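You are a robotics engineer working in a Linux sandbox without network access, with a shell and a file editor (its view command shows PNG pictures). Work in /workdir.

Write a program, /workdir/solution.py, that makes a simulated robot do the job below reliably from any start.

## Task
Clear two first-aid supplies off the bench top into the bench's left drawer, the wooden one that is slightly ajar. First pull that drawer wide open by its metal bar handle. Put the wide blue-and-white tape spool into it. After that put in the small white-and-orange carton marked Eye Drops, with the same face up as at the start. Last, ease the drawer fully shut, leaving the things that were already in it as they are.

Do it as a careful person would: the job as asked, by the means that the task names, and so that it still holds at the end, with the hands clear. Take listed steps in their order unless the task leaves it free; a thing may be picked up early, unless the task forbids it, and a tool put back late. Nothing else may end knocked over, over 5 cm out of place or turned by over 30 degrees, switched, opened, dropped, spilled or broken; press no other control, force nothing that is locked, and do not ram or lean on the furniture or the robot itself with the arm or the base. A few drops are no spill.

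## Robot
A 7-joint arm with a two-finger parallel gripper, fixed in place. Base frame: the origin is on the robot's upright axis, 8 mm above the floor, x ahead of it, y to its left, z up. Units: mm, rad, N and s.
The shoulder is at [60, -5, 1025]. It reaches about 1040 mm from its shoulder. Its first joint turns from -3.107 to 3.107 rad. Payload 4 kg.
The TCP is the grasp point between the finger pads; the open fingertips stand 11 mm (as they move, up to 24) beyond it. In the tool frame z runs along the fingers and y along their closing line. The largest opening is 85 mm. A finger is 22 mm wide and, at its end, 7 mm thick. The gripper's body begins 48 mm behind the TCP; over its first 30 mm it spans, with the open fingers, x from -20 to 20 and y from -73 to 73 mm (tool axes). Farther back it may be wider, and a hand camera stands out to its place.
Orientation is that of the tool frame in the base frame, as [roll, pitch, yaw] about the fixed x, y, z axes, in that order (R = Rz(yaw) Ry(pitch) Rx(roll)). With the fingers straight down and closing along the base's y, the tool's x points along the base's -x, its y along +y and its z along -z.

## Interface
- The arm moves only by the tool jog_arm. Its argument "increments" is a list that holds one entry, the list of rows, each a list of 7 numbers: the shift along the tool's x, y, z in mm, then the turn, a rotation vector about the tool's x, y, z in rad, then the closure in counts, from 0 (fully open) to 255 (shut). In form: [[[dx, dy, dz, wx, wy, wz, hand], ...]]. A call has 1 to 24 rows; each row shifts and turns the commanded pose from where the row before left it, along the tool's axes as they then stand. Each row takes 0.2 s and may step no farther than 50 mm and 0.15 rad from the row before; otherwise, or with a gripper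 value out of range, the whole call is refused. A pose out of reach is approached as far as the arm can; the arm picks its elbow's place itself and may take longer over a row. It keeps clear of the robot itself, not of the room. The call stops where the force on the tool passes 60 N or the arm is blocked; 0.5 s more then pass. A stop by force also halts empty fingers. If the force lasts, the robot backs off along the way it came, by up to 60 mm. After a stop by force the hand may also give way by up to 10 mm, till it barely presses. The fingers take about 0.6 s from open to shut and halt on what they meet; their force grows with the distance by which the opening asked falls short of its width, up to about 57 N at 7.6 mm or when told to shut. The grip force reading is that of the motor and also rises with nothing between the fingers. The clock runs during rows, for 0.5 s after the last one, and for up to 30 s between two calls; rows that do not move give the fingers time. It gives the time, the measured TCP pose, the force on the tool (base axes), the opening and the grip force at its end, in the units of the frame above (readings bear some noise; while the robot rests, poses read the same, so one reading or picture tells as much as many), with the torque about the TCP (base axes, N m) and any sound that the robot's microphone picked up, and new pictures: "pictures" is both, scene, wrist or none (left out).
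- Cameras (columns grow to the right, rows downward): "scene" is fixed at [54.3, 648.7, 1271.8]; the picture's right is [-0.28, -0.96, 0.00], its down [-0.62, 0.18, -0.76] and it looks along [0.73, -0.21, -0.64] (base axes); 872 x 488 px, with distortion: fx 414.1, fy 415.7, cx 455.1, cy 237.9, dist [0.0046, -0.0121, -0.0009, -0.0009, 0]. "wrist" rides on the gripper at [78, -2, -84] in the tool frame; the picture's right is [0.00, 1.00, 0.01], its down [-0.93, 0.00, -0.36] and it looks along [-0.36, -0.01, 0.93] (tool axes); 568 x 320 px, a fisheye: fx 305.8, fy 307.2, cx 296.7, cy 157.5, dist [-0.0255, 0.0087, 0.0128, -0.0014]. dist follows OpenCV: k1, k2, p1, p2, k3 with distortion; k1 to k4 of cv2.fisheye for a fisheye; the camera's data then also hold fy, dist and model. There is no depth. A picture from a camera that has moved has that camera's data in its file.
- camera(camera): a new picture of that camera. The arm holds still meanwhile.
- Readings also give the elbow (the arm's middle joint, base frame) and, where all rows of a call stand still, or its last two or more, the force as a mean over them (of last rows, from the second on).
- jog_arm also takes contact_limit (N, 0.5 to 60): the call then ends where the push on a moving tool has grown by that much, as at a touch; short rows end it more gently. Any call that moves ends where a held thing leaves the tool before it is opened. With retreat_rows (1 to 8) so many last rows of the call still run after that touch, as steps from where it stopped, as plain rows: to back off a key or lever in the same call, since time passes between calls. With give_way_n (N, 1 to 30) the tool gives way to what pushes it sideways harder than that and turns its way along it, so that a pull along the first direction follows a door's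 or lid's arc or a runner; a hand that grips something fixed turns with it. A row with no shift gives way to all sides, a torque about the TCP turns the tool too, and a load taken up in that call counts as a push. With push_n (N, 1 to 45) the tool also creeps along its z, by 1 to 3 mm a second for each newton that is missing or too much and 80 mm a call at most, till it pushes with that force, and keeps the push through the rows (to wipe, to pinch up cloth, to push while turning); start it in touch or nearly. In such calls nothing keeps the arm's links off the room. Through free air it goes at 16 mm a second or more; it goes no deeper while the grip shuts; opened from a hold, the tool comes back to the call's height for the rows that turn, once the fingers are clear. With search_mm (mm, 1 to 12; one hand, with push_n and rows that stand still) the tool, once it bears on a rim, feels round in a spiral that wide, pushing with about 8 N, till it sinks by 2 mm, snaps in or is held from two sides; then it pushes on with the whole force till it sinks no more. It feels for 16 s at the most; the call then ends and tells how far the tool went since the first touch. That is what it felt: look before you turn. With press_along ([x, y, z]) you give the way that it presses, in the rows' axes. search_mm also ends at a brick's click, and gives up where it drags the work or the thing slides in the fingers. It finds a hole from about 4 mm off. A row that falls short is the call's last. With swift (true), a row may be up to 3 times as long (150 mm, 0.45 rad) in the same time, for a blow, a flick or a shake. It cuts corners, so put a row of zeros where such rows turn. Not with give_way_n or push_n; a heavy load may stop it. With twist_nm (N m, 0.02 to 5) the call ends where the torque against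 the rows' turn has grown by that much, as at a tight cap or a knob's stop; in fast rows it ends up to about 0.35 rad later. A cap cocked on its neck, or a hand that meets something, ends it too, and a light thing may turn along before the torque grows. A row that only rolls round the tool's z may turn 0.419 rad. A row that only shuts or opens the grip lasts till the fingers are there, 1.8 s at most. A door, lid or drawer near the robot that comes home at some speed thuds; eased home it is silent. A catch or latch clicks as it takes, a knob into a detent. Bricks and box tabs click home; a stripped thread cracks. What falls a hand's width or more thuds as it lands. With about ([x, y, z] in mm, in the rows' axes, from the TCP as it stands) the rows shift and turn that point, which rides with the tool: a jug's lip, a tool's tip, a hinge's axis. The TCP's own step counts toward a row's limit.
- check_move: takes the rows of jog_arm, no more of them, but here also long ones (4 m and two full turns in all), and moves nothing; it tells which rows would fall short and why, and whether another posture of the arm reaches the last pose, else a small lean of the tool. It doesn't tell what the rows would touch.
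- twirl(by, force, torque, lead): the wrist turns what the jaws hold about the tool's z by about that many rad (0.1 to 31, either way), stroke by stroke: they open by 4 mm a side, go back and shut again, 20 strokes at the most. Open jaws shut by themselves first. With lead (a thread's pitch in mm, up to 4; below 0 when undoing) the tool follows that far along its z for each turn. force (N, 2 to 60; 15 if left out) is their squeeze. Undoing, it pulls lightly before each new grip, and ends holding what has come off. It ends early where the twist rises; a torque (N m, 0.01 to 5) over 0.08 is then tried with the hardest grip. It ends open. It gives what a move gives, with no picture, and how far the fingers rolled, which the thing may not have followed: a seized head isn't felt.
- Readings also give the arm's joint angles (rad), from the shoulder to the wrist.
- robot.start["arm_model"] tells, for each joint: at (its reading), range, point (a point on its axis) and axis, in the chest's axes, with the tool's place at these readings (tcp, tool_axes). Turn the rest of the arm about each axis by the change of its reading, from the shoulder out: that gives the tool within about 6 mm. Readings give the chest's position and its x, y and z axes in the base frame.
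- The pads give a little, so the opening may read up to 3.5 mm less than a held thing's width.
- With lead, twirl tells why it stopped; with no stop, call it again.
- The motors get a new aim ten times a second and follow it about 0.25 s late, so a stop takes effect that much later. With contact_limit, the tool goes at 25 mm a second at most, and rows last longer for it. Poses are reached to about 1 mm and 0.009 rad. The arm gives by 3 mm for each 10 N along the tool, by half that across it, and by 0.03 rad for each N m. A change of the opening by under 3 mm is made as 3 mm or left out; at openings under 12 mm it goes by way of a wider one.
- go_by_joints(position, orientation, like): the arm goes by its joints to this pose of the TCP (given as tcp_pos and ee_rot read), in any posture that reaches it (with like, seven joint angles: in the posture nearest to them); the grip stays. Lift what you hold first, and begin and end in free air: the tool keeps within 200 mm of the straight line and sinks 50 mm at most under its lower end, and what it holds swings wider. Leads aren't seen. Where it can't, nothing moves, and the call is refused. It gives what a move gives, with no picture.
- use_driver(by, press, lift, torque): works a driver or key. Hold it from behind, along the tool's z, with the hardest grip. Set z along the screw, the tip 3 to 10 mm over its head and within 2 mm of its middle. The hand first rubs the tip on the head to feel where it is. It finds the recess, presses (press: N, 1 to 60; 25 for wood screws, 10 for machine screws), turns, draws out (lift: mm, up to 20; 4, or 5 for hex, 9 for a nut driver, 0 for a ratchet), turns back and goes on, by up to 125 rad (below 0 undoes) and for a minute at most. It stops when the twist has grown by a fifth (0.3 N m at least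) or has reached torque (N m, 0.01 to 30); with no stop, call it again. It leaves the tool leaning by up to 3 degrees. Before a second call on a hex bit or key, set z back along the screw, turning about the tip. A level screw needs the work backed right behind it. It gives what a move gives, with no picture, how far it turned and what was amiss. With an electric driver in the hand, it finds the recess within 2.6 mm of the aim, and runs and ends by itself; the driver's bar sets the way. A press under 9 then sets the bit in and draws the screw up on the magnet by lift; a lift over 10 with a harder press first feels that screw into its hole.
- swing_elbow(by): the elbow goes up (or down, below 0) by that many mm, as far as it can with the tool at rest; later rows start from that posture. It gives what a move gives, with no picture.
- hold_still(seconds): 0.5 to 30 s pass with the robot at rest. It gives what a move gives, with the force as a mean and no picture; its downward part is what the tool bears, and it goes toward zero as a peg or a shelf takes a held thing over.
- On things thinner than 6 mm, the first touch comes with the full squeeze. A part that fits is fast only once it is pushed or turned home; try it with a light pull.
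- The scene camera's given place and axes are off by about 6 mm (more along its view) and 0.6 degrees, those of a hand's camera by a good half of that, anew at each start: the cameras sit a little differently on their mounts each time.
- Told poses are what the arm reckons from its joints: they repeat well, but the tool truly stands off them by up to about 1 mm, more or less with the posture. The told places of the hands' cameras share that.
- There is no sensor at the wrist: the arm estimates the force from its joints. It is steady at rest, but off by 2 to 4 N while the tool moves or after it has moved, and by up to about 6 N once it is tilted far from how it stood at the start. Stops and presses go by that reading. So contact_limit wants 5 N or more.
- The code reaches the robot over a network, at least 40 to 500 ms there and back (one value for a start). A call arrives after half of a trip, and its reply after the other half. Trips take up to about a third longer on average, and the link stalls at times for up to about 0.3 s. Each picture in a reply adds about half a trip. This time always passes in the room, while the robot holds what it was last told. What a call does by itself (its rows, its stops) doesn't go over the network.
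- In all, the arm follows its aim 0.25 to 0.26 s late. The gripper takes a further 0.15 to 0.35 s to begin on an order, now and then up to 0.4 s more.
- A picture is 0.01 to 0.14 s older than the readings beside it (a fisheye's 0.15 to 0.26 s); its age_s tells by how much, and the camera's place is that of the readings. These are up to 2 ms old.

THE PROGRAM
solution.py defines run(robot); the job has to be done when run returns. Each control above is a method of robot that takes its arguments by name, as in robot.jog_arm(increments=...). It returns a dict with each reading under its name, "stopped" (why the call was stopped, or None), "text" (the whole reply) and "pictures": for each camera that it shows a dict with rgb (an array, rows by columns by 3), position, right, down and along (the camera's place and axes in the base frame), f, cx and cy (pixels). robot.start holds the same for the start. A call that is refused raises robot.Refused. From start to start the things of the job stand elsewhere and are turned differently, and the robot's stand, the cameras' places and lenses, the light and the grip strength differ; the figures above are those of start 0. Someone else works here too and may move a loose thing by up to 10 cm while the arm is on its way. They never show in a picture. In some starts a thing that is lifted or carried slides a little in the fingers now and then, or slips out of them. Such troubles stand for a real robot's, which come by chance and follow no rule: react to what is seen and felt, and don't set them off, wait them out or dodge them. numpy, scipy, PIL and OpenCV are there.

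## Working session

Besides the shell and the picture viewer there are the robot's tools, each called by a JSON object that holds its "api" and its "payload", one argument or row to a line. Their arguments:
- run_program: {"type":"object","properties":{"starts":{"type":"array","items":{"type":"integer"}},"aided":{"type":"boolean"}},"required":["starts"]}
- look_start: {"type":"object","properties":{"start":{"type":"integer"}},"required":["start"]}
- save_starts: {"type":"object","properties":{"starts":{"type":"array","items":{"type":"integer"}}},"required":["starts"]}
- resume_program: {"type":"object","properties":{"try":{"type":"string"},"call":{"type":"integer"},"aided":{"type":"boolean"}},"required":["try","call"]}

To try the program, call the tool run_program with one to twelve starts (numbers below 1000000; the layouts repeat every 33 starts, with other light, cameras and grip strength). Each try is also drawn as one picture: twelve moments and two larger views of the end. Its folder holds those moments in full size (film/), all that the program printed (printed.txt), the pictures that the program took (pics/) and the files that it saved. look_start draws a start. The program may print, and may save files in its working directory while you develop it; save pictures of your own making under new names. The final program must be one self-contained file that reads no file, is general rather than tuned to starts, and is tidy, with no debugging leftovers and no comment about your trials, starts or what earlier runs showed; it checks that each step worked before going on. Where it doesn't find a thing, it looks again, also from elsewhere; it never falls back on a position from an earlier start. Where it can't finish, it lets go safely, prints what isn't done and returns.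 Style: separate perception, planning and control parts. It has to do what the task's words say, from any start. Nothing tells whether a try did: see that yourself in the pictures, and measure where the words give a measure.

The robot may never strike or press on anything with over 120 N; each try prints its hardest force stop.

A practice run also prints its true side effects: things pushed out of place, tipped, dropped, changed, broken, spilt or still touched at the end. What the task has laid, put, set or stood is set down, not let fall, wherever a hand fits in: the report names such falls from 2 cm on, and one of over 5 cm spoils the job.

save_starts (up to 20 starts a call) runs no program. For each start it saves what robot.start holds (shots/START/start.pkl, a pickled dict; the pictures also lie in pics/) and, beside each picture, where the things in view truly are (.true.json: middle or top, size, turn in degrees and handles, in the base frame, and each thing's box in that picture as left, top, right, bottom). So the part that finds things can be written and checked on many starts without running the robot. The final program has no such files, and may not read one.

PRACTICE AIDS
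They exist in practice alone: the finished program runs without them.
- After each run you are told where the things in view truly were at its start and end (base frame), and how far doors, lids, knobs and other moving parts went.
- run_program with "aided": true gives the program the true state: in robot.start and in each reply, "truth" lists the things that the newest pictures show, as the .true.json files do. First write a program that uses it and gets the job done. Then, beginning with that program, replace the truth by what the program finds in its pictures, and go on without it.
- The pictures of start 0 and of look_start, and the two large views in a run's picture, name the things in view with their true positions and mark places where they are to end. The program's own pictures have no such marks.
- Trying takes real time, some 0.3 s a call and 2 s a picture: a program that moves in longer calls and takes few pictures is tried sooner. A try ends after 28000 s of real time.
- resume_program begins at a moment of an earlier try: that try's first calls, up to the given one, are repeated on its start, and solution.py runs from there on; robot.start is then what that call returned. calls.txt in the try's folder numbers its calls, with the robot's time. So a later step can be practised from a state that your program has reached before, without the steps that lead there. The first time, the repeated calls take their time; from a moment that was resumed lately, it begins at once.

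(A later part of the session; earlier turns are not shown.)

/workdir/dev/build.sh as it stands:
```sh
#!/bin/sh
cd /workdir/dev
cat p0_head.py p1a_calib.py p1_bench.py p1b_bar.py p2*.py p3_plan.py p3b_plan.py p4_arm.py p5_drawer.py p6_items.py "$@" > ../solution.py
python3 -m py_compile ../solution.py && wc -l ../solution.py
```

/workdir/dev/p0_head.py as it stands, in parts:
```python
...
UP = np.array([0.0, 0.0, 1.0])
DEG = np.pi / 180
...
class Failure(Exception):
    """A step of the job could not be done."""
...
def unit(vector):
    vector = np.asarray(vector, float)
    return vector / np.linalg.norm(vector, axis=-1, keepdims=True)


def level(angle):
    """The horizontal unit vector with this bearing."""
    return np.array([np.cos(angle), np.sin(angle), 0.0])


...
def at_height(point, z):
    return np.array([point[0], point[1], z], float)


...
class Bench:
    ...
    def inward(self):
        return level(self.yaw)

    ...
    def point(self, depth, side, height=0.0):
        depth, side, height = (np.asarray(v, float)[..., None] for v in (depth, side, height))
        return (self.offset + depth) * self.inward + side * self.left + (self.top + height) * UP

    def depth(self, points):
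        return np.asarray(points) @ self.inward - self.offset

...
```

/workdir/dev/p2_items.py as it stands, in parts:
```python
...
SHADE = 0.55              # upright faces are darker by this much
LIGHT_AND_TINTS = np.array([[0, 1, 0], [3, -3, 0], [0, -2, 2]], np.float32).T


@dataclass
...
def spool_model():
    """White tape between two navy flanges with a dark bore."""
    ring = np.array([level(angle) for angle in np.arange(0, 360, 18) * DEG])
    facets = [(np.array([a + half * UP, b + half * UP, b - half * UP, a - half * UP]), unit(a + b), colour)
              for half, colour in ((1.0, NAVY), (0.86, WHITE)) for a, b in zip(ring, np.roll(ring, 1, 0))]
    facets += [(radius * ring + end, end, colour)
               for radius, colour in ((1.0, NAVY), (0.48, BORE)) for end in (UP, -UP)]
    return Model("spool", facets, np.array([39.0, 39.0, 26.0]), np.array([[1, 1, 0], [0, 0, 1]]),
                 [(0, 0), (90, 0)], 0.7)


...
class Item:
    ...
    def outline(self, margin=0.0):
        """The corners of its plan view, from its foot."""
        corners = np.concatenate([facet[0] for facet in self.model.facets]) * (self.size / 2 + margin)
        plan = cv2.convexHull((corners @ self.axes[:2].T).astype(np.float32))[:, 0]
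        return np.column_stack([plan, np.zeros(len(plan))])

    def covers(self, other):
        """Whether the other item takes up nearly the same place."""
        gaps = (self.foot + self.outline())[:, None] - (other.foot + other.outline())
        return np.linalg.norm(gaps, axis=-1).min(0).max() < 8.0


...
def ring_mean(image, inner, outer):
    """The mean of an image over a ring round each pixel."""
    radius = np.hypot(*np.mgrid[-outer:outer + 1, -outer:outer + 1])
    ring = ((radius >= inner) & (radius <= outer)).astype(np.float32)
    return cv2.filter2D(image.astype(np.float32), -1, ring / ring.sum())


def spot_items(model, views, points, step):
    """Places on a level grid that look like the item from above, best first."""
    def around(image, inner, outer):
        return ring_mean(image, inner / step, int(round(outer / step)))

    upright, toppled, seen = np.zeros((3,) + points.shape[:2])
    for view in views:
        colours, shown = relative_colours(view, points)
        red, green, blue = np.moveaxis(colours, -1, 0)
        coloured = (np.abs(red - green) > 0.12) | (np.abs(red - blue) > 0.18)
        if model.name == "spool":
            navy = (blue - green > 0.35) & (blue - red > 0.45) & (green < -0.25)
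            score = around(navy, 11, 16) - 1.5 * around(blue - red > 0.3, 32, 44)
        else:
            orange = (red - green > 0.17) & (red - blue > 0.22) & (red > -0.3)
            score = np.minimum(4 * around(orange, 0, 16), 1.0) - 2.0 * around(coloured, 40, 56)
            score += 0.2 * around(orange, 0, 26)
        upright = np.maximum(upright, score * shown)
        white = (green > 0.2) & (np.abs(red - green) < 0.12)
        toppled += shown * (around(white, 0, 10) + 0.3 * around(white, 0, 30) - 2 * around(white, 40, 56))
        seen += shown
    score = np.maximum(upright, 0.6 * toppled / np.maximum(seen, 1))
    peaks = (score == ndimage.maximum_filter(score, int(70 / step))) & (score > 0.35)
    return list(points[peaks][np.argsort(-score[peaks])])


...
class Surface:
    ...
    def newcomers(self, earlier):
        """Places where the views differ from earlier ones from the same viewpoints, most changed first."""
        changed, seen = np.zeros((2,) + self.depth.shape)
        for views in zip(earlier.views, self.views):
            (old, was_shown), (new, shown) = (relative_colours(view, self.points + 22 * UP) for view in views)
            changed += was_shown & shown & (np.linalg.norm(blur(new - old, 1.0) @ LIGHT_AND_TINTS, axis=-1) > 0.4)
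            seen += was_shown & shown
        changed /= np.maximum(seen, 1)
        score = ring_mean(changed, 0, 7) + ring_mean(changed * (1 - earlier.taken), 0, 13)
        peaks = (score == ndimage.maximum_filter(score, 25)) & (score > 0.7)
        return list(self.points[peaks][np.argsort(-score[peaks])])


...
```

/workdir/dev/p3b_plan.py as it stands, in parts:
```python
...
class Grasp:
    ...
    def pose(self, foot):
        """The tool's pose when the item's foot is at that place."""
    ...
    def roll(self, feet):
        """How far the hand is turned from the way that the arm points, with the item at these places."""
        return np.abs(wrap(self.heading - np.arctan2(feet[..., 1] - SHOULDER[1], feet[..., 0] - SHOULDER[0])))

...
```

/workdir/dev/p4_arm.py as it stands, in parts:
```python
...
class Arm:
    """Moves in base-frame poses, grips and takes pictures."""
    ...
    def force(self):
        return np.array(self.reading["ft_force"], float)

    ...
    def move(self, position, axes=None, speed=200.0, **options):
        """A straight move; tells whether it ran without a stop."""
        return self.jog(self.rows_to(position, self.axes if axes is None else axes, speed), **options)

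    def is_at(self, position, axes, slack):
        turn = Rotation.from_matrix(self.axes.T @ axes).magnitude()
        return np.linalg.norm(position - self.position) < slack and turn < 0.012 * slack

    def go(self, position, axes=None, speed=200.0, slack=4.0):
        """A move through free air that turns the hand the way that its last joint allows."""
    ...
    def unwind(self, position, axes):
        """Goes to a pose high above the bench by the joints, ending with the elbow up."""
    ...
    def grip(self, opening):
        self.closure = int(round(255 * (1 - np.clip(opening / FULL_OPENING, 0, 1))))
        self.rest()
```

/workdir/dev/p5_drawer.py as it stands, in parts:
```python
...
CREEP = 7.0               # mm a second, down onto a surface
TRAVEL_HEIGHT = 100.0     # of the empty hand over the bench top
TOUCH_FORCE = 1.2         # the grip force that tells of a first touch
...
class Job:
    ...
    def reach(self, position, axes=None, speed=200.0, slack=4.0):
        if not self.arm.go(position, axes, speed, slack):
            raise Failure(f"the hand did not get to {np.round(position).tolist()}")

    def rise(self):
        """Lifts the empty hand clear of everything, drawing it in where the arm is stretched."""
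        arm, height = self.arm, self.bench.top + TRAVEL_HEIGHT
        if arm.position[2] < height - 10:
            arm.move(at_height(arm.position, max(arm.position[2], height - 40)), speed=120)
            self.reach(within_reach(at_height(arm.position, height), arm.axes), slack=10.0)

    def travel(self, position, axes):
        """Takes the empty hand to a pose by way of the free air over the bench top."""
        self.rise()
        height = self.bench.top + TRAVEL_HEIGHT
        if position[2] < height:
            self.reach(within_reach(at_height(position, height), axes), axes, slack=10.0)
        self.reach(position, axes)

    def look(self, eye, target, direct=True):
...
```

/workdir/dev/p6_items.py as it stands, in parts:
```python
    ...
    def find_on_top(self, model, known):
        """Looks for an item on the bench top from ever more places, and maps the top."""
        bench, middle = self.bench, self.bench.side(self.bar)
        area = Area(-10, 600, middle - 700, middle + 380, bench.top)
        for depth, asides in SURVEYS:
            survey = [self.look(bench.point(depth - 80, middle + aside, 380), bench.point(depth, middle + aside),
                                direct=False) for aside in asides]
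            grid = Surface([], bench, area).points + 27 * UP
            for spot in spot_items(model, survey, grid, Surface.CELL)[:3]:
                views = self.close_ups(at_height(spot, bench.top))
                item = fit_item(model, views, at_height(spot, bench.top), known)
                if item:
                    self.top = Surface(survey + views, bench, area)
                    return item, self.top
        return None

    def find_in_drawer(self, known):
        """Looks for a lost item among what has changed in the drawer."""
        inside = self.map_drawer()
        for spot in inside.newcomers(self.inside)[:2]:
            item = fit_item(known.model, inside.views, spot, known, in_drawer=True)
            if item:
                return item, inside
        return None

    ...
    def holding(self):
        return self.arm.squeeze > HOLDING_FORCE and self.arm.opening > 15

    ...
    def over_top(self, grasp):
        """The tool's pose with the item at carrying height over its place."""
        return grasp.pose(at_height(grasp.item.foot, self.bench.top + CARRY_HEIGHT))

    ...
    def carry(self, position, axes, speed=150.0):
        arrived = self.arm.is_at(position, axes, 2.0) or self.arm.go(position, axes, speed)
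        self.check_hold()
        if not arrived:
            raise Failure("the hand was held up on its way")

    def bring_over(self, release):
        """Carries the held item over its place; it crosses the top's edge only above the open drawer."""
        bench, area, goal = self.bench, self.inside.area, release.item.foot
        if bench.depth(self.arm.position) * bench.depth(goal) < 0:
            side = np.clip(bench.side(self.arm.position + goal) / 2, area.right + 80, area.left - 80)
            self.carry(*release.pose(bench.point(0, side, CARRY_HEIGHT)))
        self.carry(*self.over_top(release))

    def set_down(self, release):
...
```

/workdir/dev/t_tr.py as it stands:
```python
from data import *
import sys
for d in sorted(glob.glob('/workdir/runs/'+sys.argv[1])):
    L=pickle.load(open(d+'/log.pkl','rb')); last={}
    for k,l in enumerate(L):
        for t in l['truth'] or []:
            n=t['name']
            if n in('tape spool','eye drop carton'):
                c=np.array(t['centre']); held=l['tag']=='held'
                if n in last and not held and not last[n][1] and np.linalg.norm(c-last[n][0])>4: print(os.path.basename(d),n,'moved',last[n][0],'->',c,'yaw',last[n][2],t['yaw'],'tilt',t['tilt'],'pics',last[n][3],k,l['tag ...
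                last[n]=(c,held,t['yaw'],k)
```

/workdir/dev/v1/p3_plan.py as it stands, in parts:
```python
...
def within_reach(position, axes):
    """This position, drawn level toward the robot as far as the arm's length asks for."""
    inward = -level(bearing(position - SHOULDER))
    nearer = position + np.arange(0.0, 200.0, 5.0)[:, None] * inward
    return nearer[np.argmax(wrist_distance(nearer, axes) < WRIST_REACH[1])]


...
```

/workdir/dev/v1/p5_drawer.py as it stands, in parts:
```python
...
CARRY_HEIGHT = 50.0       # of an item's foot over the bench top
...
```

```bash
cd /workdir/dev && python3 rep.py 027; python3 t_tr.py '027*'; grep -n "held up" -B22 -A12 ../runs/027_start18/trace.txt | cut -c1-230 | head -60; grep -n "no longer" -B2 ../runs/027_start18/trace.txt | cut -c1-200;  grep -n "<< fit_item\|<< plan_grasp" ../runs/027_start18/trace.txt | cut -c1-200
```

```text
027_start5 | lean32 m20 sq20.6 slid0/tilt0 | lean36 m67 sq15.0 slid1/tilt0 lean0 m15 sq14.9 slid1/tilt0 shut-2.6
027_start16 | lean0 m16 sq24.1 slid1/tilt0 | lean16 m28 sq20.9 slid2/tilt0 THUD@337.3 shut-1.0
027_start17 | lean20 m17 sq22.6 slid1/tilt0 | lean0 m14 sq16.3 slid1/tilt1 shut-4.4
027_start18 | lean20 m13 sq37.1 slid1/tilt0 | lean12 m14 sq26.6 [FAIL carry the hand was held up on its way] [FAIL set_down the hand was held up on its way] lean0 m16 [FAIL take the carton is no longer where it was seen] lean0 m14 [FAIL take the carton is no longer where it was seen] lean0 m14 sq26.2 slid1/tilt0 shut-2.3
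268-    jog 1  t 210.1 [77.0, -749.6, 692.5] F [0.1, 1.3, 0.7] w 27.6 1.0 q [-1.7  1.4 -0.8  0.6 -2.1 -1.2  2.1]  
269-    jog 1  t 211.3 [77.0, -749.6, 692.5] F [0.1, 1.4, 0.8] w 31.2 0.1 q [-1.7  1.4 -0.8  0.6 -2.1 -1.2  2.1]  
270-    jog 1  t 212.3 [77.0, -749.6, 692.5] F [0.1, 1.4, 0.8] w 27.6 0.8 q [-1.7  1.4 -0.8  0.6 -2.1 -1.2  2.1]  
271-    jog 1  t 213.5 [77.0, -749.6, 692.5] F [0.1, 1.3, 0.8] w 31.2 0.1 q [-1.7  1.4 -0.8  0.6 -2.1 -1.2  2.1]  
272-    jog 1  t 214.7 [77.0, -749.6, 692.6] F [0.1, 1.4, 0.9] w 27.6 5.5 q [-1.7  1.4 -0.8  0.6 -2.1 -1.2  2.1]  
273-    jog 1  t 215.7 [77.1, -749.6, 692.5] F [0.0, 1.3, 0.8] w 31.9 0.0 q [-1.7  1.4 -0.8  0.6 -2.1 -1.2  2.1]  
274-    jog 1  t 216.9 [77.1, -749.6, 692.7] F [0.2, 1.3, 0.9] w 27.2 26.6 q [-1.7  1.4 -0.8  0.6 -2.1 -1.2  2.1]  
275-<< close_on None
276-<< take None
277->> carry
278-    jog 4  t 218.3 [77.3, -749.7, 743.4] F [0.7, 1.0, 0.0] w 27.2 26.1 q [-1.7  1.4 -0.8  0.6 -2.1 -1.2  2.1]  
279-<< carry None
280-   pic 40 held wrist
281-HELD eye drop carton [-2.9 -0.4 19.2] tilt 1 [48.0, 28.0, 26.0]
282->> set_down
283->> carry
284-    jog 18  t 221.9 [179.9, -674.1, 742.7] F [3.2, 0.9, 0.8] w 27.2 26.4 q [-1.9  1.5 -1.6  1.1 -1.6 -1.4  3.1]  ['out of reach, approached as far as the arm can: row 12 (row 12: joint 7 at its end (1 is at the shoulder); shor
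285-    jog 1  t 222.7 [180.1, -674.1, 742.8] F [3.2, 1.0, 0.8] w 27.2 26.3 q [-1.9  1.5 -1.6  1.1 -1.6 -1.4  3.1]  
286-    jog 8  t 223.5 [180.1, -674.1, 742.9] F [3.2, 1.0, 0.9] w 27.2 25.9 q [-1.9  1.5 -1.6  1.1 -1.6 -1.4  3.1]  ['out of reach, approached as far as the arm can: row 1 (row 1: joint 7 at its end (1 is at the shoulder); short b
287-    jog 1  t 224.3 [180.2, -674.1, 742.8] F [3.2, 1.0, 0.8] w 27.2 25.8 q [-1.9  1.5 -1.6  1.1 -1.6 -1.4  3.1]  
288-    jog 9  t 225.1 [179.5, -672.4, 742.7] F [3.4, 0.3, 0.7] w 27.2 26.4 q [-1.9  1.5 -1.6  1.1 -1.6 -1.4  3.1]  ['out of reach, approached as far as the arm can: row 1 (row 1: joint 7 at its end (1 is at the shoulder); short b
289-    jog 1  t 225.9 [179.6, -672.5, 742.8] F [3.5, 0.3, 0.6] w 27.2 25.9 q [-1.9  1.5 -1.6  1.1 -1.6 -1.4  3.1]  
290:<< FAIL carry the hand was held up on its way
291-   pic 41 held wrist
292-HELD eye drop carton [-2.  -0.1 18.8] tilt 1 [48.0, 28.0, 26.0]
293:<< FAIL set_down the hand was held up on its way
294:<< FAIL move_item the hand was held up on its way
295->> let_go
296-    jog 24 {'contact_limit': 8} t 230.7 [180.2, -673.5, 692.9] F [3.0, 1.2, 0.5] w 27.2 26.3 q [-1.9  1.6 -1.5  1.1 -1.5 -1.3  3.1] stopped in row 20: TOUCH 
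297-<< let_go None
298->> withdraw
299-    jog 1  t 231.8 [180.2, -673.4, 692.8] F [3.0, 1.1, 0.2] w 34.8 0.1 q [-1.9  1.6 -1.5  1.1 -1.5 -1.3  3.1]  
300-    jog 4  t 233.3 [180.0, -673.3, 738.1] F [1.8, -0.1, 1.0] w 34.8 0.1 q [-1.9  1.5 -1.5  1.1 -1.6 -1.3  3.1]  
301-    jog 1  t 234.1 [180.1, -673.1, 737.7] F [1.8, -0.2, 0.9] w 34.8 0.0 q [-1.9  1.6 -1.5  1.1 -1.6 -1.3  3.1]  
302-    jog 1  t 234.8 [180.2, -672.6, 761.9] F [0.7, -1.3, 1.6] w 34.8 0.4 q [-1.9  1.6 -1.6  1.1 -1.5 -1.4  3.1]  
303-    jog 1  t 236.6 [180.2, -673.2, 761.7] F [0.1, -0.2, 1.6] w 84.7 0.1 q [-1.9  1.6 -1.6  1.1 -1.6 -1.4  3.1]  
304-<< withdraw None
305->> find_on_top
306-    jog 8  t 239.6 [448.9, -702.6, 927.7] F [2.2, 0.2, 1.6] w 84.7 0.1 q [-1.4  1.3 -1.6  0.8 -1.5 -1.3  2.7]  
337-   pic 48 take wrist
338-   refine carton foot[ 182.  -675.6  661.7] up[0 0 1] yaw129 size[48.8 28.4 24.9] top[0 0 1] like 0.72
339:<< FAIL take the carton is no longer where it was seen
340:<< FAIL move_item the carton is no longer where it was seen
--
380-   pic 55 take wrist
381-   refine carton foot[ 181.7 -675.6  661.7] up[0 0 1] yaw130 size[48.3 28.4 25.7] top[0 0 1] like 0.74
382:<< FAIL take the carton is no longer where it was seen
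383:<< FAIL move_item the carton is no longer where it was seen
139:<< fit_item spool foot[ 443.7 -708.1 661.7] up[0 0 1] yaw2 size[35.2 35.2 21.8] top[0 0 1]
142:<< plan_grasp Grasp(item=spool foot[ 443.7 -708.1 661.7] up[0 0 1] yaw2 size[35.2 35.2 21.8] top[0 0 1], heading=-1.0742079992911449, lean=(0.3490658503988659), tipping=False)
219:<< fit_item spool foot[ 291.5 -500.6 519.1] up[0 0 1] yaw40 size[35.2 35.2 21.8] top[0 0 1]
245:<< fit_item carton foot[ 76.3 -751.8 661.7] up[0 0 1] yaw55 size[48.3 28.4 24.2] top[0 0 1]
248:<< plan_grasp Grasp(item=carton foot[ 76.3 -751.8 661.7] up[0 0 1] yaw55 size[48.3 28.4 24.2] top[0 0 1], heading=-2.181661564992912, lean=(0.20943951023931956), tipping=False)
326:<< fit_item carton foot[ 181. -675.6 661.7] up[0 0 1] yaw130 size[48.8 28.4 24.9] top[0 0 1]
329:<< plan_grasp Grasp(item=carton foot[ 181. -675.6 661.7] up[0 0 1] yaw130 size[48.8 28.4 24.9] top[0 0 1], heading=-0.8796459430051421, lean=(0.0), tipping=False)
369:<< fit_item carton foot[ 180.7 -675.1 661.7] up[0 0 1] yaw130 size[48.3 28.4 25.7] top[0 0 1]
372:<< plan_grasp Grasp(item=carton foot[ 180.7 -675.1 661.7] up[0 0 1] yaw130 size[48.3 28.4 25.7] top[0 0 1], heading=-0.8726646259971648, lean=(0.0), tipping=False)
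412:<< fit_item carton foot[ 181.2 -675.6 661.7] up[0 0 1] yaw129 size[48.3 28. 25.4] top[0 0 1]
415:<< plan_grasp Grasp(item=carton foot[ 181.2 -675.6 661.7] up[0 0 1] yaw129 size[48.3 28. 25.4] top[0 0 1], heading=-0.8866272600131194, lean=(0.0), tipping=False)
495:<< fit_item carton foot[ 422.4 -479.8 518.3] up[0 0 1] yaw134 size[48.3 28.4 24.2] top[0 0 1]
```

```bash
cd /workdir/dev && cat > t_q.py <<'E'
import sys,glob,re,os,numpy as np
np.set_printoptions(precision=1,suppress=True,linewidth=200)
for pat in sys.argv[1:]:
  for d in sorted(glob.glob('/workdir/runs/'+pat+'*')):
    Q=[];st=[];first=None
    for l in open(d+'/trace.txt'):
        if l.startswith('>> '): st.append(l.split()[1])
        m=re.search(r' t ([\d.]+) .* q \[(.*?)\]',l)
        if m and 'stow' in st and 'shut_drawer' not in st:
            q=np.array(m.group(2).split(),float); Q.append(q)
            if first is None and (q[5]<0 or abs(q[4])>1.4): first=(st[-1],m.group(1),q)
    Q=np.array(Q)
    if len(Q): print(os.path.basename(d),'q2max %.1f |q3| %.1f |q5| %.1f q6min %.1f |q7| %.1f'%(Q[:,1].max(),abs(Q[:,2]).max(),abs(Q[:,4]).max(),Q[:,5].min(),abs(Q[:,6]).max()),first or '')
E
python3 t_q.py 019 020 027; sed -n '195,246p' ../runs/027_start18/trace.txt | grep -v "jog 1  \|pic\|refine" | sed 's/ F \[[^]]*\]//' | cut -c1-150
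```

```text
019_start1 q2max 1.6 |q3| 0.5 |q5| 0.6 q6min -1.0 |q7| 1.6 ('map_drawer', '70.9', array([-0.2,  0.7, -0.2,  2.3, -0.5, -0.3,  0.5]))
019_start10 q2max 1.4 |q3| 1.1 |q5| 1.2 q6min -1.2 |q7| 1.1 ('map_drawer', '89.2', array([ 0.7,  0.9,  0. ,  2.3,  0. , -0.5, -0. ]))
019_start11 q2max 1.3 |q3| 1.1 |q5| 1.0 q6min -0.4 |q7| 1.0 ('map_drawer', '95.0', array([ 0.4,  0.6, -0. ,  2.4, -0.1, -0.2,  0.1]))
019_start12 q2max 1.3 |q3| 0.9 |q5| 0.6 q6min -0.4 |q7| 1.2 ('find_item', '127.8', array([-1.1,  0.9, -0.9,  2.3, -0.1, -0.4,  1.1]))
019_start2 q2max 1.3 |q3| 0.9 |q5| 0.3 q6min -0.6 |q7| 1.4 ('find_item', '143.9', array([-0.3,  0.7,  0.1,  2.2,  0.1, -0.6, -0.1]))
019_start3 q2max 1.5 |q3| 0.6 |q5| 0.5 q6min -0.7 |q7| 1.6 ('map_drawer', '88.6', array([ 1.3,  0.8,  0.1,  2.1,  0.4, -0.1, -0.4]))
019_start4 q2max 1.3 |q3| 1.0 |q5| 0.8 q6min -1.0 |q7| 1.1 ('map_drawer', '73.8', array([ 0.3,  0.5,  0.1,  2.3,  0.5, -0.1, -0.5]))
019_start5 q2max 1.6 |q3| 1.1 |q5| 1.0 q6min -0.9 |q7| 1.5 ('map_drawer', '83.7', array([-0.5,  0.9, -0.1,  2. , -0.4, -0.1,  0.5]))
019_start6 q2max 1.3 |q3| 0.8 |q5| 0.5 q6min -0.4 |q7| 1.8 ('carry', '157.4', array([-0.1,  0.6, -0.8,  2.4,  0. , -0.1,  0.9]))
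019_start7 q2max 1.4 |q3| 1.2 |q5| 0.9 q6min -0.4 |q7| 1.8 ('map_drawer', '91.5', array([-0.8,  0.6, -0.1,  2.3, -0.4, -0.1,  0.4]))
019_start8 q2max 1.3 |q3| 0.3 |q5| 0.4 q6min -0.4 |q7| 0.5 ('map_drawer', '88.4', array([ 0.2,  0.5, -0.1,  2.4, -0.2, -0.1,  0.3]))
019_start9 q2max 1.2 |q3| 1.0 |q5| 0.3 q6min -0.3 |q7| 1.3 ('find_item', '130.5', array([-0.1,  0.8,  0.1,  1.7,  0.1, -0.3, -0.1]))
020_start13 q2max 1.3 |q3| 1.1 |q5| 0.9 q6min -0.8 |q7| 0.7 ('map_drawer', '98.8', array([ 0.1,  0.7, -0. ,  2.4, -0.1, -0.4,  0.1]))
020_start14 q2max 1.3 |q3| 1.2 |q5| 0.7 q6min -0.8 |q7| 1.7 ('find_item', '130.2', array([ 0.4,  1. , -0.1,  1.3, -0.5, -0.1,  0.6]))
020_start15 q2max 1.1 |q3| 1.1 |q5| 0.6 q6min -0.8 |q7| 1.2 ('map_drawer', '93.0', array([-0.2,  0.6, -0.1,  2.3, -0.5, -0.1,  0.5]))
020_start16 q2max 1.3 |q3| 1.0 |q5| 0.2 q6min -0.6 |q7| 0.9 ('find_item', '123.6', array([-0.4,  0.6, -0.1,  2.3, -0.1, -0.6,  0.1]))
020_start17 q2max 1.4 |q3| 1.1 |q5| 0.9 q6min -0.6 |q7| 1.5 ('find_item', '107.4', array([-0.5,  0.9, -0.4,  1.8, -0.6, -0.4,  0.8]))
020_start18 q2max 1.4 |q3| 1.0 |q5| 2.2 q6min -1.2 |q7| 3.0 ('map_drawer', '77.0', array([-1.5,  0.8, -0.2,  2.2, -0.6, -0.2,  0.6]))
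020_start19 q2max 1.4 |q3| 1.3 |q5| 1.3 q6min -0.6 |q7| 1.2 ('map_drawer', '85.0', array([ 0.4,  0.6,  0.1,  2.3,  0.2, -0.2, -0.3]))
020_start20 q2max 1.5 |q3| 0.9 |q5| 2.0 q6min -1.0 |q7| 2.5 ('map_drawer', '97.5', array([-0.9,  0.8, -0.3,  2.3, -0.6, -0.4,  0.7]))
020_start23 q2max 1.4 |q3| 0.7 |q5| 0.3 q6min -0.5 |q7| 1.2 ('find_item', '121.3', array([ 1.6,  0.9,  0.1,  1.6,  0.2, -0.3, -0.3]))
020_start24 q2max 1.3 |q3| 1.0 |q5| 0.9 q6min -1.0 |q7| 1.0 ('map_drawer', '82.5', array([-0.2,  0.7, -0.4,  2.3,  0.8, -0.1,  0. ]))
020_start25 q2max 1.3 |q3| 0.8 |q5| 0.4 q6min -0.4 |q7| 1.1 ('find_item', '143.5', array([-0.8,  0.8, -0.2,  1.8, -0.3, -0.4,  0.5]))
020_start26 q2max 1.6 |q3| 1.1 |q5| 0.7 q6min -0.7 |q7| 1.7 ('map_drawer', '74.5', array([-1.6,  0.7, -0.1,  2.2, -0.5, -0.2,  0.5]))
027_start16 q2max 1.2 |q3| 0.3 |q5| 0.3 q6min -0.7 |q7| 0.7 ('find_on_top', '133.5', array([-0.5,  0.6, -0.2,  2.3, -0.1, -0.7,  0.2]))
027_start17 q2max 1.3 |q3| 0.8 |q5| 0.8 q6min -0.8 |q7| 1.3 ('find_on_top', '105.3', array([-0.6,  0.9, -0.5,  1.9, -0.5, -0.5,  0.7]))
027_start18 q2max 1.7 |q3| 1.7 |q5| 2.1 q6min -1.4 |q7| 3.1 ('map_drawer', '77.2', array([-1.5,  0.8, -0.2,  2.2, -0.6, -0.2,  0.6]))
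027_start5 q2max 1.5 |q3| 0.7 |q5| 0.5 q6min -0.9 |q7| 1.2 ('map_drawer', '87.0', array([-0.5,  0.9, -0.1,  2. , -0.4, -0.1,  0.5]))
<< withdraw None
<< set_down True
<< move_item spool foot[ 292.5 -500.8 514.6] up[0 0 1] yaw16 size[35.2 35.2 21.8] top[0 0 1]
>> map_drawer
    jog 5  t 156.0 [137.6, -433.4, 762.4] w 85.1 0.0 q [-1.4  0.7 -0.1  2.2 -0.9 -0.1  0.9]  
    jog 2  t 157.0 [136.9, -432.9, 715.6] w 85.1 0.1 q [-1.6  0.8 -0.3  2.2 -0.8 -0.3  0.9]  
    jog 3  t 159.4 [242.5, -440.7, 716.2] w 85.1 0.0 q [-1.3  0.8 -0.1  2.1 -0.9 -0.1  0.9]  
    jog 3  t 162.1 [347.2, -448.4, 715.6] w 85.1 0.0 q [-0.9  0.9  0.2  1.9 -1.1  0.1  1. ]  
    jog 3  t 164.3 [456.0, -457.7, 715.6] w 85.1 0.0 q [-0.6  1.   0.4  1.6 -0.9  0.4  0.8]  
    jog 3  t 166.5 [567.0, -465.7, 716.1] w 85.1 0.1 q [-0.5  1.1  0.5  1.3 -0.8  0.6  0.6]  
<< map_drawer <<run_path>.Surface object at 0x7f98b2020d60>
<< fit_item spool foot[ 291.5 -500.6 519.1] up[0 0 1] yaw40 size[35.2 35.2 21.8] top[0 0 1]
<< stow None
>> stow
>> find_on_top
    jog 2  t 170.8 [566.3, -466.6, 762.1] w 85.1 0.1 q [-0.5  1.   0.6  1.3 -0.8  0.7  0.5]  
    jog 8  t 172.9 [450.0, -702.7, 927.1] w 85.1 0.0 q [-0.8  1.   0.7  0.8 -0.8  1.   0.3]  
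    jog 5  t 175.5 [258.3, -694.7, 927.9] w 85.1 0.1 q [-0.9  0.8  0.7  1.3 -0.8  0.8  0.5]  
    jog 5  t 178.0 [67.0, -687.5, 927.2] w 85.1 0.1 q [-1.1  0.8  0.8  1.4 -0.9  0.7  0.6]  
<< spot_items [array([ 79.8, -752.3, 688.7]), array([ 77.7, -754.2, 688.7]), array([ 79.7, -754.3, 688.7]), array([ 81.7, -754.4, 688.7]), array([ 77.
    jog 5  t 180.8 [183.3, -676.4, 769.7] w 85.1 0.1 q [-1.1  1.   0.7  1.4 -0.9  0.7  0.6]  
    jog 6  t 183.5 [-21.4, -683.4, 768.2] w 85.1 0.0 q [-1.3  1.   0.7  1.4 -1.   0.7  0.7]  
    jog 5  t 187.3 [79.9, -632.3, 759.5] w 85.1 0.1 q [-2.   1.1 -0.8  2.  -0.5 -0.8  0.9]  
<< fit_item carton foot[ 76.3 -751.8 661.7] up[0 0 1] yaw55 size[48.3 28.4 24.2] top[0 0 1]
<< find_on_top (carton foot[ 76.3 -751.8 661.7] up[0 0 1] yaw55 size[48.3 28.4 24.2] top[0 0 1], <<run_path>.Surface object at 0x7f98b2b7bd10>)
```

```bash
cd /workdir/dev && python3 - <<'E'
def sub(f,*pairs):
    s=open(f).read()
    for a,b in pairs:
        assert s.count(a)==1,(f,a,s.count(a)); s=s.replace(a,b)
    open(f,'w').write(s)
open('ed.py','w').write('''def sub(f,*pairs):
    s=open(f).read()
    for a,b in pairs:
        assert s.count(a)==1,(f,a,s.count(a)); s=s.replace(a,b)
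    open(f,'w').write(s)
''')
sub('p2_items.py',
('''        gaps = (self.foot + self.outline())[:, None] - (other.foot + other.outline())
        return np.linalg.norm(gaps, axis=-1).min(0).max() < 8.0
''','''        mine, theirs = (((item.foot + item.outline()) @ RING.T).max(0) for item in (self, other))
        return np.abs(mine - theirs).max() < 8.0
'''),
('''    ring = np.array([level(angle) for angle in np.arange(0, 360, 18) * DEG])
''',''),('zip(ring, np.roll(ring, 1, 0))','zip(RING, np.roll(RING, 1, 0))'),('radius * ring + end','radius * RING + end'),
('''np.float32).T
''','''np.float32).T
RING = np.array([level(angle) for angle in np.arange(0, 360, 18) * DEG])
'''),
('''def spot_items(''','''def best_spots(scores, points, least):
    """Up to three separate points with a score of at least `least`, best first."""
    spots = []
    while len(spots) < 3 and scores.max() >= least:
        spots.append(points[np.unravel_index(np.argmax(scores), scores.shape)])
        scores = scores * (np.linalg.norm(points - spots[-1], axis=-1) > 40)
    return spots


def spot_items('''),
('''    score = np.maximum(upright, 0.6 * toppled / np.maximum(seen, 1))
    peaks = (score == ndimage.maximum_filter(score, int(70 / step))) & (score > 0.35)
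    return list(points[peaks][np.argsort(-score[peaks])])
''','''    return best_spots(np.maximum(upright, 0.6 * toppled / np.maximum(seen, 1)), points, 0.35)
'''),
('''        score = ring_mean(changed, 0, 7) + ring_mean(changed * (1 - earlier.taken), 0, 13)
        peaks = (score == ndimage.maximum_filter(score, 25)) & (score > 0.7)
        return list(self.points[peaks][np.argsort(-score[peaks])])
''','''        scores = ring_mean(changed, 0, 7) + ring_mean(changed * (1 - earlier.taken), 0, 13)
        return best_spots(scores, self.points, 0.7)
'''))
sub('p6_items.py',('Surface.CELL)[:3]:','Surface.CELL):'),('(self.inside)[:2]:','(self.inside):'),
('''        bench, area, goal = self.bench, self.inside.area, release.item.foot
        if bench.depth(self.arm.position) * bench.depth(goal) < 0:
            side = np.clip(bench.side(self.arm.position + goal) / 2, area.right + 80, area.left - 80)
            self.carry(*release.pose(bench.point(0, side, CARRY_HEIGHT)))
        self.carry(*self.over_top(release))
''','''        arm, bench, area, goal = self.arm, self.bench, self.inside.area, release.item.foot
        poses = [self.over_top(release)]
        if bench.depth(arm.position) * bench.depth(goal) < 0:
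            side = np.clip(bench.side(arm.position + goal) / 2, area.right + 80, area.left - 80)
            poses.insert(0, release.pose(bench.point(0, side, CARRY_HEIGHT)))
        for position, axes in poses:
            if not arm.go(position, axes, speed=150) and self.holding() and not arm.reading["stopped"]:
                self.travel(position, axes)
            self.carry(position, axes)
'''),
("self.arm.is_at(position, axes, 2.0) or","self.arm.is_at(position, axes, 4.0) or"))
sub('p5_drawer.py',
('''        """Takes the empty hand to a pose by way of the free air over the bench top."""
        self.rise()
        height = self.bench.top + TRAVEL_HEIGHT
        if position[2] < height:
            self.reach(within_reach(at_height(position, height), axes), axes, slack=10.0)
        self.reach(position, axes)
''','''        """Takes the hand to a pose by way of the free air over the bench top, where the arm unwinds."""
        self.rise()
        height = max(position[2], self.bench.top + TRAVEL_HEIGHT)
        if not self.arm.unwind(within_reach(at_height(position, height), axes), axes):
            raise Failure("the hand was held up on its way")
        self.reach(position, axes)
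'''),('TRAVEL_HEIGHT = 100.0','TRAVEL_HEIGHT = 130.0'),('Lifts the empty hand','Lifts the hand'))
E
./build.sh hooks.py; cat reclose2.py; python3 - <<'E'
import json,glob,collections
H=collections.defaultdict(list)
for f in sorted(glob.glob('/workdir/shots/*/pics/000_scene.true.json')):
    for t in json.load(open(f))['things']:
        if 'size' in t: H[t['name']].append(t['size'][2])
print({k:(len(v),max(v)) for k,v in H.items()})
E
```

```text
1600 ../solution.py

def run(robot):
    J=Job(robot); A=J.arm; A.closure=171
    B=J.bench=Bench(0.8203313617026605,361.845,653.35); J.bar=np.array([713.5,-234.3,552.2]); J.hold=BarHold(B,-1,0.17453292519943295,0.96); J.pulled=273
    J.take_handle()
    for g in (J.pulled-30,130,20): J.slide_drawer(g,40 if g>150 else 15)
    J.slide_drawer(-80,15)
    J.leave_handle()
{'tape spool': (40, 31.0), 'eye drop carton': (40, 33.0)}
```

{"api": "run_program", "payload": {
  "starts": [18,20,27,28],
  "aided": true
}}

```text
start 18: the program ran to its end; ended at 320 s after 233 calls; force stops 0; side effects: none; picture: runs/028_start18/film.png
truly, at the start (base frame, mm): left bench drawer middle [356.0, -779.0, 544.0], slid to 37.3 (shut 0.0, open 308.0); tape spool middle [444.0, -707.0, 673.0], turned -119.0 degrees; eye drop carton middle [76.0, -751.0, 674.0], turned 54.0 degrees
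truly, at the end (base frame, mm): left bench drawer middle [354.0, -816.0, 544.0], slid to 0.0 (shut 0.0, open 308.0)
truly, parts that move: left bench drawer slides from 0 (shut) to 308 (open) mm: 37.3 at the start, -0 to 307.6 on the way, 0 at the end; right bench drawer slides from 0 (shut) to 308 (open) mm: 0 at the start, 0 to 0 on the way, 0 at the end
The spool and the carton are in the drawer, and it is shut.

start 20: the program ran to its end; ended at 409 s after 235 calls; force stops 0; side effects: none; picture: runs/028_start20/film.png
truly, at the start (base frame, mm): left bench drawer middle [806.0, -284.0, 511.0], slid to 37.3 (shut 0.0, open 308.0); tape spool middle [747.0, -161.0, 634.0], turned 96.0 degrees; eye drop carton middle [768.0, -283.0, 635.0], turned -84.0 degrees
truly, at the end (base frame, mm): left bench drawer middle [834.0, -309.0, 511.0], slid to 0.0 (shut 0.0, open 308.0)
truly, parts that move: left bench drawer slides from 0 (shut) to 308 (open) mm: 37.3 at the start, 0 to 307.6 on the way, 0 at the end
The spool and the carton are in the drawer, and it is shut.

start 27: the program ran to its end; ended at 325 s after 230 calls; force stops 0; side effects: none; picture: runs/028_start27/film.png
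truly, at the start (base frame, mm): left bench drawer middle [917.0, -151.0, 599.0], slid to 37.3 (shut 0.0, open 307.0); tape spool middle [828.0, -219.0, 743.0], turned -109.0 degrees; eye drop carton middle [770.0, -301.0, 745.0], turned 58.0 degrees
truly, at the end (base frame, mm): left bench drawer middle [940.0, -180.0, 599.0], slid to 0.0 (shut 0.0, open 307.0)
truly, parts that move: left bench drawer slides from 0 (shut) to 307 (open) mm: 37.3 at the start, 0 to 307.4 on the way, 0 at the end; right bench drawer slides from 0 (shut) to 307 (open) mm: 0 at the start, 0 to 0 on the way, 0 at the end
The spool and the carton are in the drawer, and it is shut.

start 28: the program ran to its end; ended at 388 s after 241 calls; force stops 0; side effects: none; picture: runs/028_start28/film.png
truly, at the start (base frame, mm): left bench drawer middle [880.0, -10.0, 632.0], slid to 41.5 (shut 0.0, open 343.0); tape spool middle [776.0, -110.0, 786.0], turned 29.0 degrees; eye drop carton middle [826.0, -168.0, 788.0], turned -108.0 degrees
truly, at the end (base frame, mm): left bench drawer middle [912.0, -36.0, 632.0], slid to 0.3 (shut 0.0, open 343.0)
truly, parts that move: left bench drawer slides from 0 (shut) to 343 (open) mm: 41.5 at the start, 0.2 to 342.7 on the way, 0.3 at the end
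The spool and the carton are in the drawer, and it is shut.
```

```bash
cd /workdir/dev; python3 rep.py 028; python3 t_q.py 028; cd ../runs; for r in 027_start16 028_start28; do echo == $r; awk '/>> shut_drawer/{f=1} f' $r/trace.txt | awk '/>> slide_to_stop/{f=1} f' | grep -v "^>>\|<< slide_drawer" | sed 's/ q \[[^]]*\]//' | cut -c1-170; done; cat ../dev/x_creep.py; tail -22 027_start16/calls.txt
```

```text
028_start18 | lean20 m14 sq36.5 slid1/tilt0 | lean12 m14 sq25.4 slid1/tilt0 shut-2.9
028_start20 | lean0 m19 sq19.2 slid2/tilt0 | lean12 m20 sq18.2 slid1/tilt0 shut-5.3
028_start27 | lean20 m14 sq15.8 slid0/tilt0 | lean12 m27 sq12.1 slid0/tilt0 shut-2.1
028_start28 | lean8 m16 sq17.3 slid2/tilt0 | lean16 m16 sq8.4 slid1/tilt0 shut-19.6
028_start18 q2max 1.5 |q3| 1.0 |q5| 1.0 q6min -0.7 |q7| 1.8 ('map_drawer', '79.0', array([-1.5,  0.8, -0.2,  2.2, -0.6, -0.2,  0.6]))
028_start20 q2max 1.5 |q3| 0.4 |q5| 0.6 q6min -1.0 |q7| 1.4 ('map_drawer', '96.7', array([-0.6,  0.7, -0. ,  2.3,  0. , -0.2,  0. ]))
028_start27 q2max 1.5 |q3| 0.5 |q5| 0.8 q6min -0.5 |q7| 1.2 ('find_on_top', '114.9', array([-0.1,  0.8,  0.3,  1.9,  0.3, -0.5, -0.4]))
028_start28 q2max 1.3 |q3| 0.4 |q5| 0.5 q6min -0.5 |q7| 1.1 ('find_on_top', '134.9', array([-0.3,  0.6, -0.2,  2.1, -0.2, -0.5,  0.2]))
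== 027_start16
    jog 8 {'contact_limit': 55.0} t 313.7 [514.0, 204.5, 678.6] F [-4.0, 5.3, 2.6] w 10.6 66.9  
    jog 20 {'contact_limit': 20.0} t 318.5 [592.1, 142.2, 677.7] F [-3.5, 5.9, -0.4] w 10.6 66.4  
    jog 20 {'contact_limit': 20.0} t 323.2 [669.8, 80.8, 676.0] F [-1.2, 5.1, 2.5] w 9.9 66.4  
    jog 19 {'contact_limit': 20.0} t 327.7 [741.3, 23.6, 675.8] F [-3.1, 5.5, 3.2] w 10.6 65.9  
    jog 23 {'contact_limit': 12.0} t 333.1 [751.5, 15.2, 675.7] F [-0.3, 5.7, 0.6] w 9.9 66.9  
    jog 23 {'contact_limit': 14.1} t 337.3 [753.9, 13.5, 675.6] F [-1.8, 1.5, 1.0] w 9.9 66.6 stopped in row 17: TOUCH ['heard: thud']
    jog 23 {'contact_limit': 15.5} t 340.8 [754.0, 13.4, 675.6] F [-0.9, 3.4, 1.1] w 9.9 66.7 stopped in row 14: TOUCH 
<< slide_to_stop None
    jog 1  t 342.1 [754.0, 13.2, 675.8] F [-1.0, 1.1, 1.7] w 27.7 0.0  
    jog 3  t 343.5 [730.6, 31.1, 695.0] F [-1.6, -0.5, 1.3] w 27.7 0.1  
<< leave_handle None
<< work_drawer None
SHUT -0.994193474102957
    jog 3  t 345.0 [655.4, 92.7, 756.4] F [0.3, 0.3, 0.8] w 27.7 0.1  
<< shut_drawer None
== 028_start28
    jog 8 {'contact_limit': 55.0} t 344.0 [492.8, 304.8, 666.8] F [-12.9, 4.9, 6.0] w 10.5 25.6  
    jog 20 {'contact_limit': 20.0} t 348.8 [569.8, 242.8, 665.7] F [-10.7, 7.4, -0.3] w 10.5 25.8  
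    jog 20 {'contact_limit': 20.0} t 353.5 [646.1, 181.8, 663.9] F [-9.7, 8.2, -3.9] w 10.5 25.9  
    jog 20 {'contact_limit': 20.0} t 358.3 [723.5, 119.3, 662.9] F [-7.1, 11.3, -4.7] w 10.5 26.1  
    jog 23 {'contact_limit': 12.0} t 363.7 [733.9, 111.2, 662.8] F [-7.5, 11.3, -4.5] w 10.5 25.8  
    jog 23 {'contact_limit': 11.7} t 369.0 [741.8, 104.4, 662.6] F [-14.0, 13.9, -3.5] w 10.5 25.6  
    jog 23 {'contact_limit': 8.0} t 374.4 [749.0, 98.2, 656.3] F [-18.0, 15.3, -2.2] w 10.1 26.1  
    jog 23 {'contact_limit': 8.0} t 376.3 [750.4, 97.0, 654.9] F [0.7, -0.4, 1.0] w 10.1 25.8 stopped in row 6: TOUCH 
    jog 23 {'contact_limit': 24.6} t 381.7 [753.7, 96.2, 653.3] F [-18.7, 6.7, 0.1] w 12.4 21.6  
    jog 23 {'contact_limit': 8.0} t 383.6 [754.8, 95.7, 652.5] F [0.2, -1.3, 0.8] w 13.2 19.9 stopped in row 6: TOUCH 
<< slide_to_stop None
    jog 1  t 384.9 [754.3, 96.6, 651.9] F [-2.1, 0.9, -2.5] w 28.3 0.0  
    jog 3  t 386.3 [731.0, 113.7, 671.0] F [0.4, -2.0, -1.4] w 27.9 0.0  
<< leave_handle None
<< work_drawer None
SHUT -19.554214779394826
    jog 4  t 387.9 [654.7, 172.5, 746.9] F [1.5, -0.4, -1.7] w 27.9 0.1  
<< shut_drawer None
def run(robot):
    A=Arm(robot); A.closure=255
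    z=A.axes[:,2]; inward=unit(at_height(A.axes[:,1],0)); inward*=np.sign(inward@z)
    A.move(A.position+50*inward,speed=3,contact_limit=12)
    print(A.reading['text'][:900]); print([k for k in A.reading])
207 294.4 s jog_arm
208 295.3 s jog_arm
209 295.6 s camera
210 299.7 s jog_arm
211 300.6 s jog_arm
212 301.6 s jog_arm
213 304.1 s jog_arm
214 305.8 s jog_arm
215 306.8 s jog_arm
216 307.7 s jog_arm
217 309.8 s jog_arm
218 311.4 s jog_arm
219 313.7 s jog_arm
220 318.5 s jog_arm
221 323.2 s jog_arm
222 327.7 s jog_arm
223 333.1 s jog_arm
224 337.3 s jog_arm
225 340.8 s jog_arm
226 342.1 s jog_arm
227 343.5 s jog_arm
228 345.0 s jog_arm
```

```bash
cd /workdir/dev && cat > x_thud.py <<'E'


def run(robot):
    A=Arm(robot); A.closure=255
    z=A.axes[:,2]; inward=unit(at_height(A.axes[:,1],0)); inward*=np.sign(inward@z)
    A.move(A.position+30*inward,speed=3,contact_limit=12); home=A.position@inward
    rng=np.random.default_rng(0)
    for v,lo,hi in ((3,1,4),(3,5,9),(1.5,1,4),(5,6,10),(8,6,12)):
        out=[]
        for k in range(10):
            A.move(A.position-22*inward,speed=25)
            A.move(A.position+8*inward,speed=10)
            d=rng.uniform(lo,hi)
            A.move(A.position+(home-d-A.position@inward)*inward,speed=4); d=home-A.position@inward; h=False
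            for _ in range(4):
                free=A.move(A.position+4.7*v*inward,speed=v,contact_limit=12); h|='thud' in A.reading['text']
                if not free or -A.force@inward>35: break
            home=A.position@inward; out.append((round(float(d),1),h))
        print(v,' '.join('%.1f%s'%(d,'T'*h) for d,h in sorted(out)))
E
./build.sh x_thud.py; grep -c . ../runs/028_start20/calls.txt; awk '/>> shut_drawer/{f=1} f' ../runs/028_start20/trace.txt | grep jog | tail -10 | cut -c1-110; tail -10 ../runs/028_start20/calls.txt
```

```text
1554 ../solution.py
235
    jog 8 {'contact_limit': 55.0} t 377.3 [476.8, 9.5, 540.5] F [-7.9, 2.2, 4.7] w 8.8 67.2 q [ 1.1  1.6  0.7 
    jog 20 {'contact_limit': 20.0} t 382.2 [550.5, -55.9, 539.0] F [-8.1, 1.3, 1.9] w 8.8 66.7 q [ 1.   1.8  0
    jog 20 {'contact_limit': 20.0} t 387.1 [625.2, -121.6, 537.8] F [-6.9, 2.4, 0.4] w 8.8 66.4 q [ 0.9  1.9  
    jog 12 {'contact_limit': 20.0} t 390.5 [670.0, -161.0, 537.7] F [-6.3, 2.4, -2.2] w 8.8 66.7 q [ 0.7  1.9 
    jog 23 {'contact_limit': 12.0} t 396.0 [679.8, -169.8, 537.5] F [-8.5, 2.0, -0.8] w 8.8 66.1 q [ 0.7  1.9 
    jog 23 {'contact_limit': 10.6} t 400.6 [685.1, -174.1, 537.0] F [-1.5, -1.4, 0.9] w 8.8 67.0 q [ 0.7  1.9 
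    jog 23 {'contact_limit': 18.1} t 404.3 [685.4, -174.3, 536.8] F [-1.8, -3.5, 1.0] w 8.8 66.4 q [ 0.7  1.9 
    jog 1  t 405.9 [683.6, -173.7, 533.7] F [-3.6, -1.4, -3.7] w 27.6 0.1 q [ 0.7  1.9  1.   1.4  0.8  0.  -1.
    jog 3  t 407.4 [667.5, -151.6, 556.3] F [-1.8, -3.4, 1.2] w 27.9 0.0 q [ 0.8  1.9  1.   1.5  0.8 -0.  -1. 
    jog 3  t 408.9 [608.6, -72.2, 617.7] F [-1.6, -4.5, -2.0] w 27.9 0.0 q [ 1.   1.7  0.9  1.8  0.7  0.  -1. 
226 377.3 s jog_arm
227 382.2 s jog_arm
228 387.1 s jog_arm
229 390.5 s jog_arm
230 396.0 s jog_arm
231 400.6 s jog_arm
232 404.3 s jog_arm
233 405.9 s jog_arm
234 407.4 s jog_arm
235 408.9 s jog_arm
```

{"api": "resume_program", "payload": {
  "try": "027_start16",
  "call": 222,
  "aided": true
}}

```text
start 16: the program ran to its end; ended at 920 s after 212 calls; force stops 0; side effects: bench left drawer is still touched; picture: runs/029_start16/film.png
truly, at the start (base frame, mm): left bench drawer middle [893.0, -101.0, 643.0], slid to 41.2 (shut 0.0, open 340.0); tape spool middle [685.0, -212.0, 798.0], turned 23.0 degrees; eye drop carton middle [769.0, -339.0, 800.0], turned 55.0 degrees
truly, at the end (base frame, mm): left bench drawer middle [925.0, -127.0, 643.0], slid to -0.0 (shut 0.0, open 340.0)
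truly, parts that move: left bench drawer slides from 0 (shut) to 340 (open) mm: 41.2 at the start, -0 to 340.2 on the way, -0 at the end; right bench drawer slides from 0 (shut) to 340 (open) mm: 0 at the start, 0 to 0 on the way, 0 at the end
3 0.4 1.7 1.8T 2.3 3.7T 3.8 4.0 4.1 4.1T 5.2
3 5.8 5.8 5.8T 7.1T 7.2T 7.4 7.9T 8.0 8.2 8.6
1.5 0.8 2.4 2.5T 3.0 3.3 3.3 3.4 4.2 4.7 4.7
5 6.8 6.8 7.0 8.0 8.2 8.4 9.3 9.4 9.5 9.7
8 7.2 8.1T 8.2 8.8T 9.2 9.7T 10.0 10.4T 11.8T 11.9T
```

```bash
cd /workdir/dev && cat > x_thud.py <<'E'


def run(robot):
    A=Arm(robot); A.closure=255
    z=A.axes[:,2]; inward=unit(at_height(A.axes[:,1],0)); inward*=np.sign(inward@z); R=A.axes; left=np.cross(UP,inward)
    A.move(A.position+30*inward,speed=3,contact_limit=12); H=A.position; home=H@inward
    rng=np.random.default_rng(0)
    for mode,v in (('push',3),('push',7),('push',15),('light',3)):
        out=[]
        for k in range(10):
            A.move(A.position-rng.uniform(10,14)*inward,speed=25)
            if mode=='push':
                A.grip(28); P=A.position; A.move(P-35*z,R); A.grip(0); A.move(P-35*z+110*left,R); A.move(P-3*z+110*left,R,speed=40)
            else:
                w=A.opening; A.grip(w+5); A.grip(w-3)
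            h=''
            for _ in range(5):
                free=A.move(A.position+4.7*v*inward,speed=v,contact_limit=15); h+='T' if 'thud' in A.reading['text'] else '.'
                if not free or -A.force@inward>35: break
            out.append('%.1f%s'%(A.position@inward-home,h))
            if mode=='push':
                A.move(H-35*z+110*left,R); A.grip(28); A.move(H-35*z,R); A.move(H-2*z,R,speed=40)
            A.grip(0)
        print(mode,v,*out)
E
./build.sh x_thud.py
```

```text
1559 ../solution.py
```

{"api": "resume_program", "payload": {
  "try": "027_start16",
  "call": 222,
  "aided": true
}}

```text
start 16: the program ran to its end; ended at 1251 s after 451 calls; force stops 0; side effects: bench left drawer is still touched; picture: runs/030_start16/film.png
truly, at the start (base frame, mm): left bench drawer middle [893.0, -101.0, 643.0], slid to 41.2 (shut 0.0, open 340.0); tape spool middle [685.0, -212.0, 798.0], turned 23.0 degrees; eye drop carton middle [769.0, -339.0, 800.0], turned 55.0 degrees
truly, at the end (base frame, mm): left bench drawer middle [925.0, -127.0, 643.0], slid to 0.4 (shut 0.0, open 340.0)
truly, parts that move: left bench drawer slides from 0 (shut) to 340 (open) mm: 41.2 at the start, -0 to 41.2 on the way, 0.4 at the end
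push 3 13.4... 14.7... 12.6... 15.1... 12.8... 14.9... 13.7... 12.6... 14.4... 13.9...
push 7 12.6.. 13.0. 12.5.. 13.0. 13.6.. 13.4.. 12.7.. 13.8.. 13.1.. 13.6..
push 15 13.0. 13.4. 11.8. 12.7. 13.9. 13.2. 12.4. 14.0. 12.0. 13.5.
light 3 1.8.. 1.8.. 1.6.. 1.7.. 1.8.. 1.8.. 2.1.. 2.3.. 2.4.. 1.0..
```

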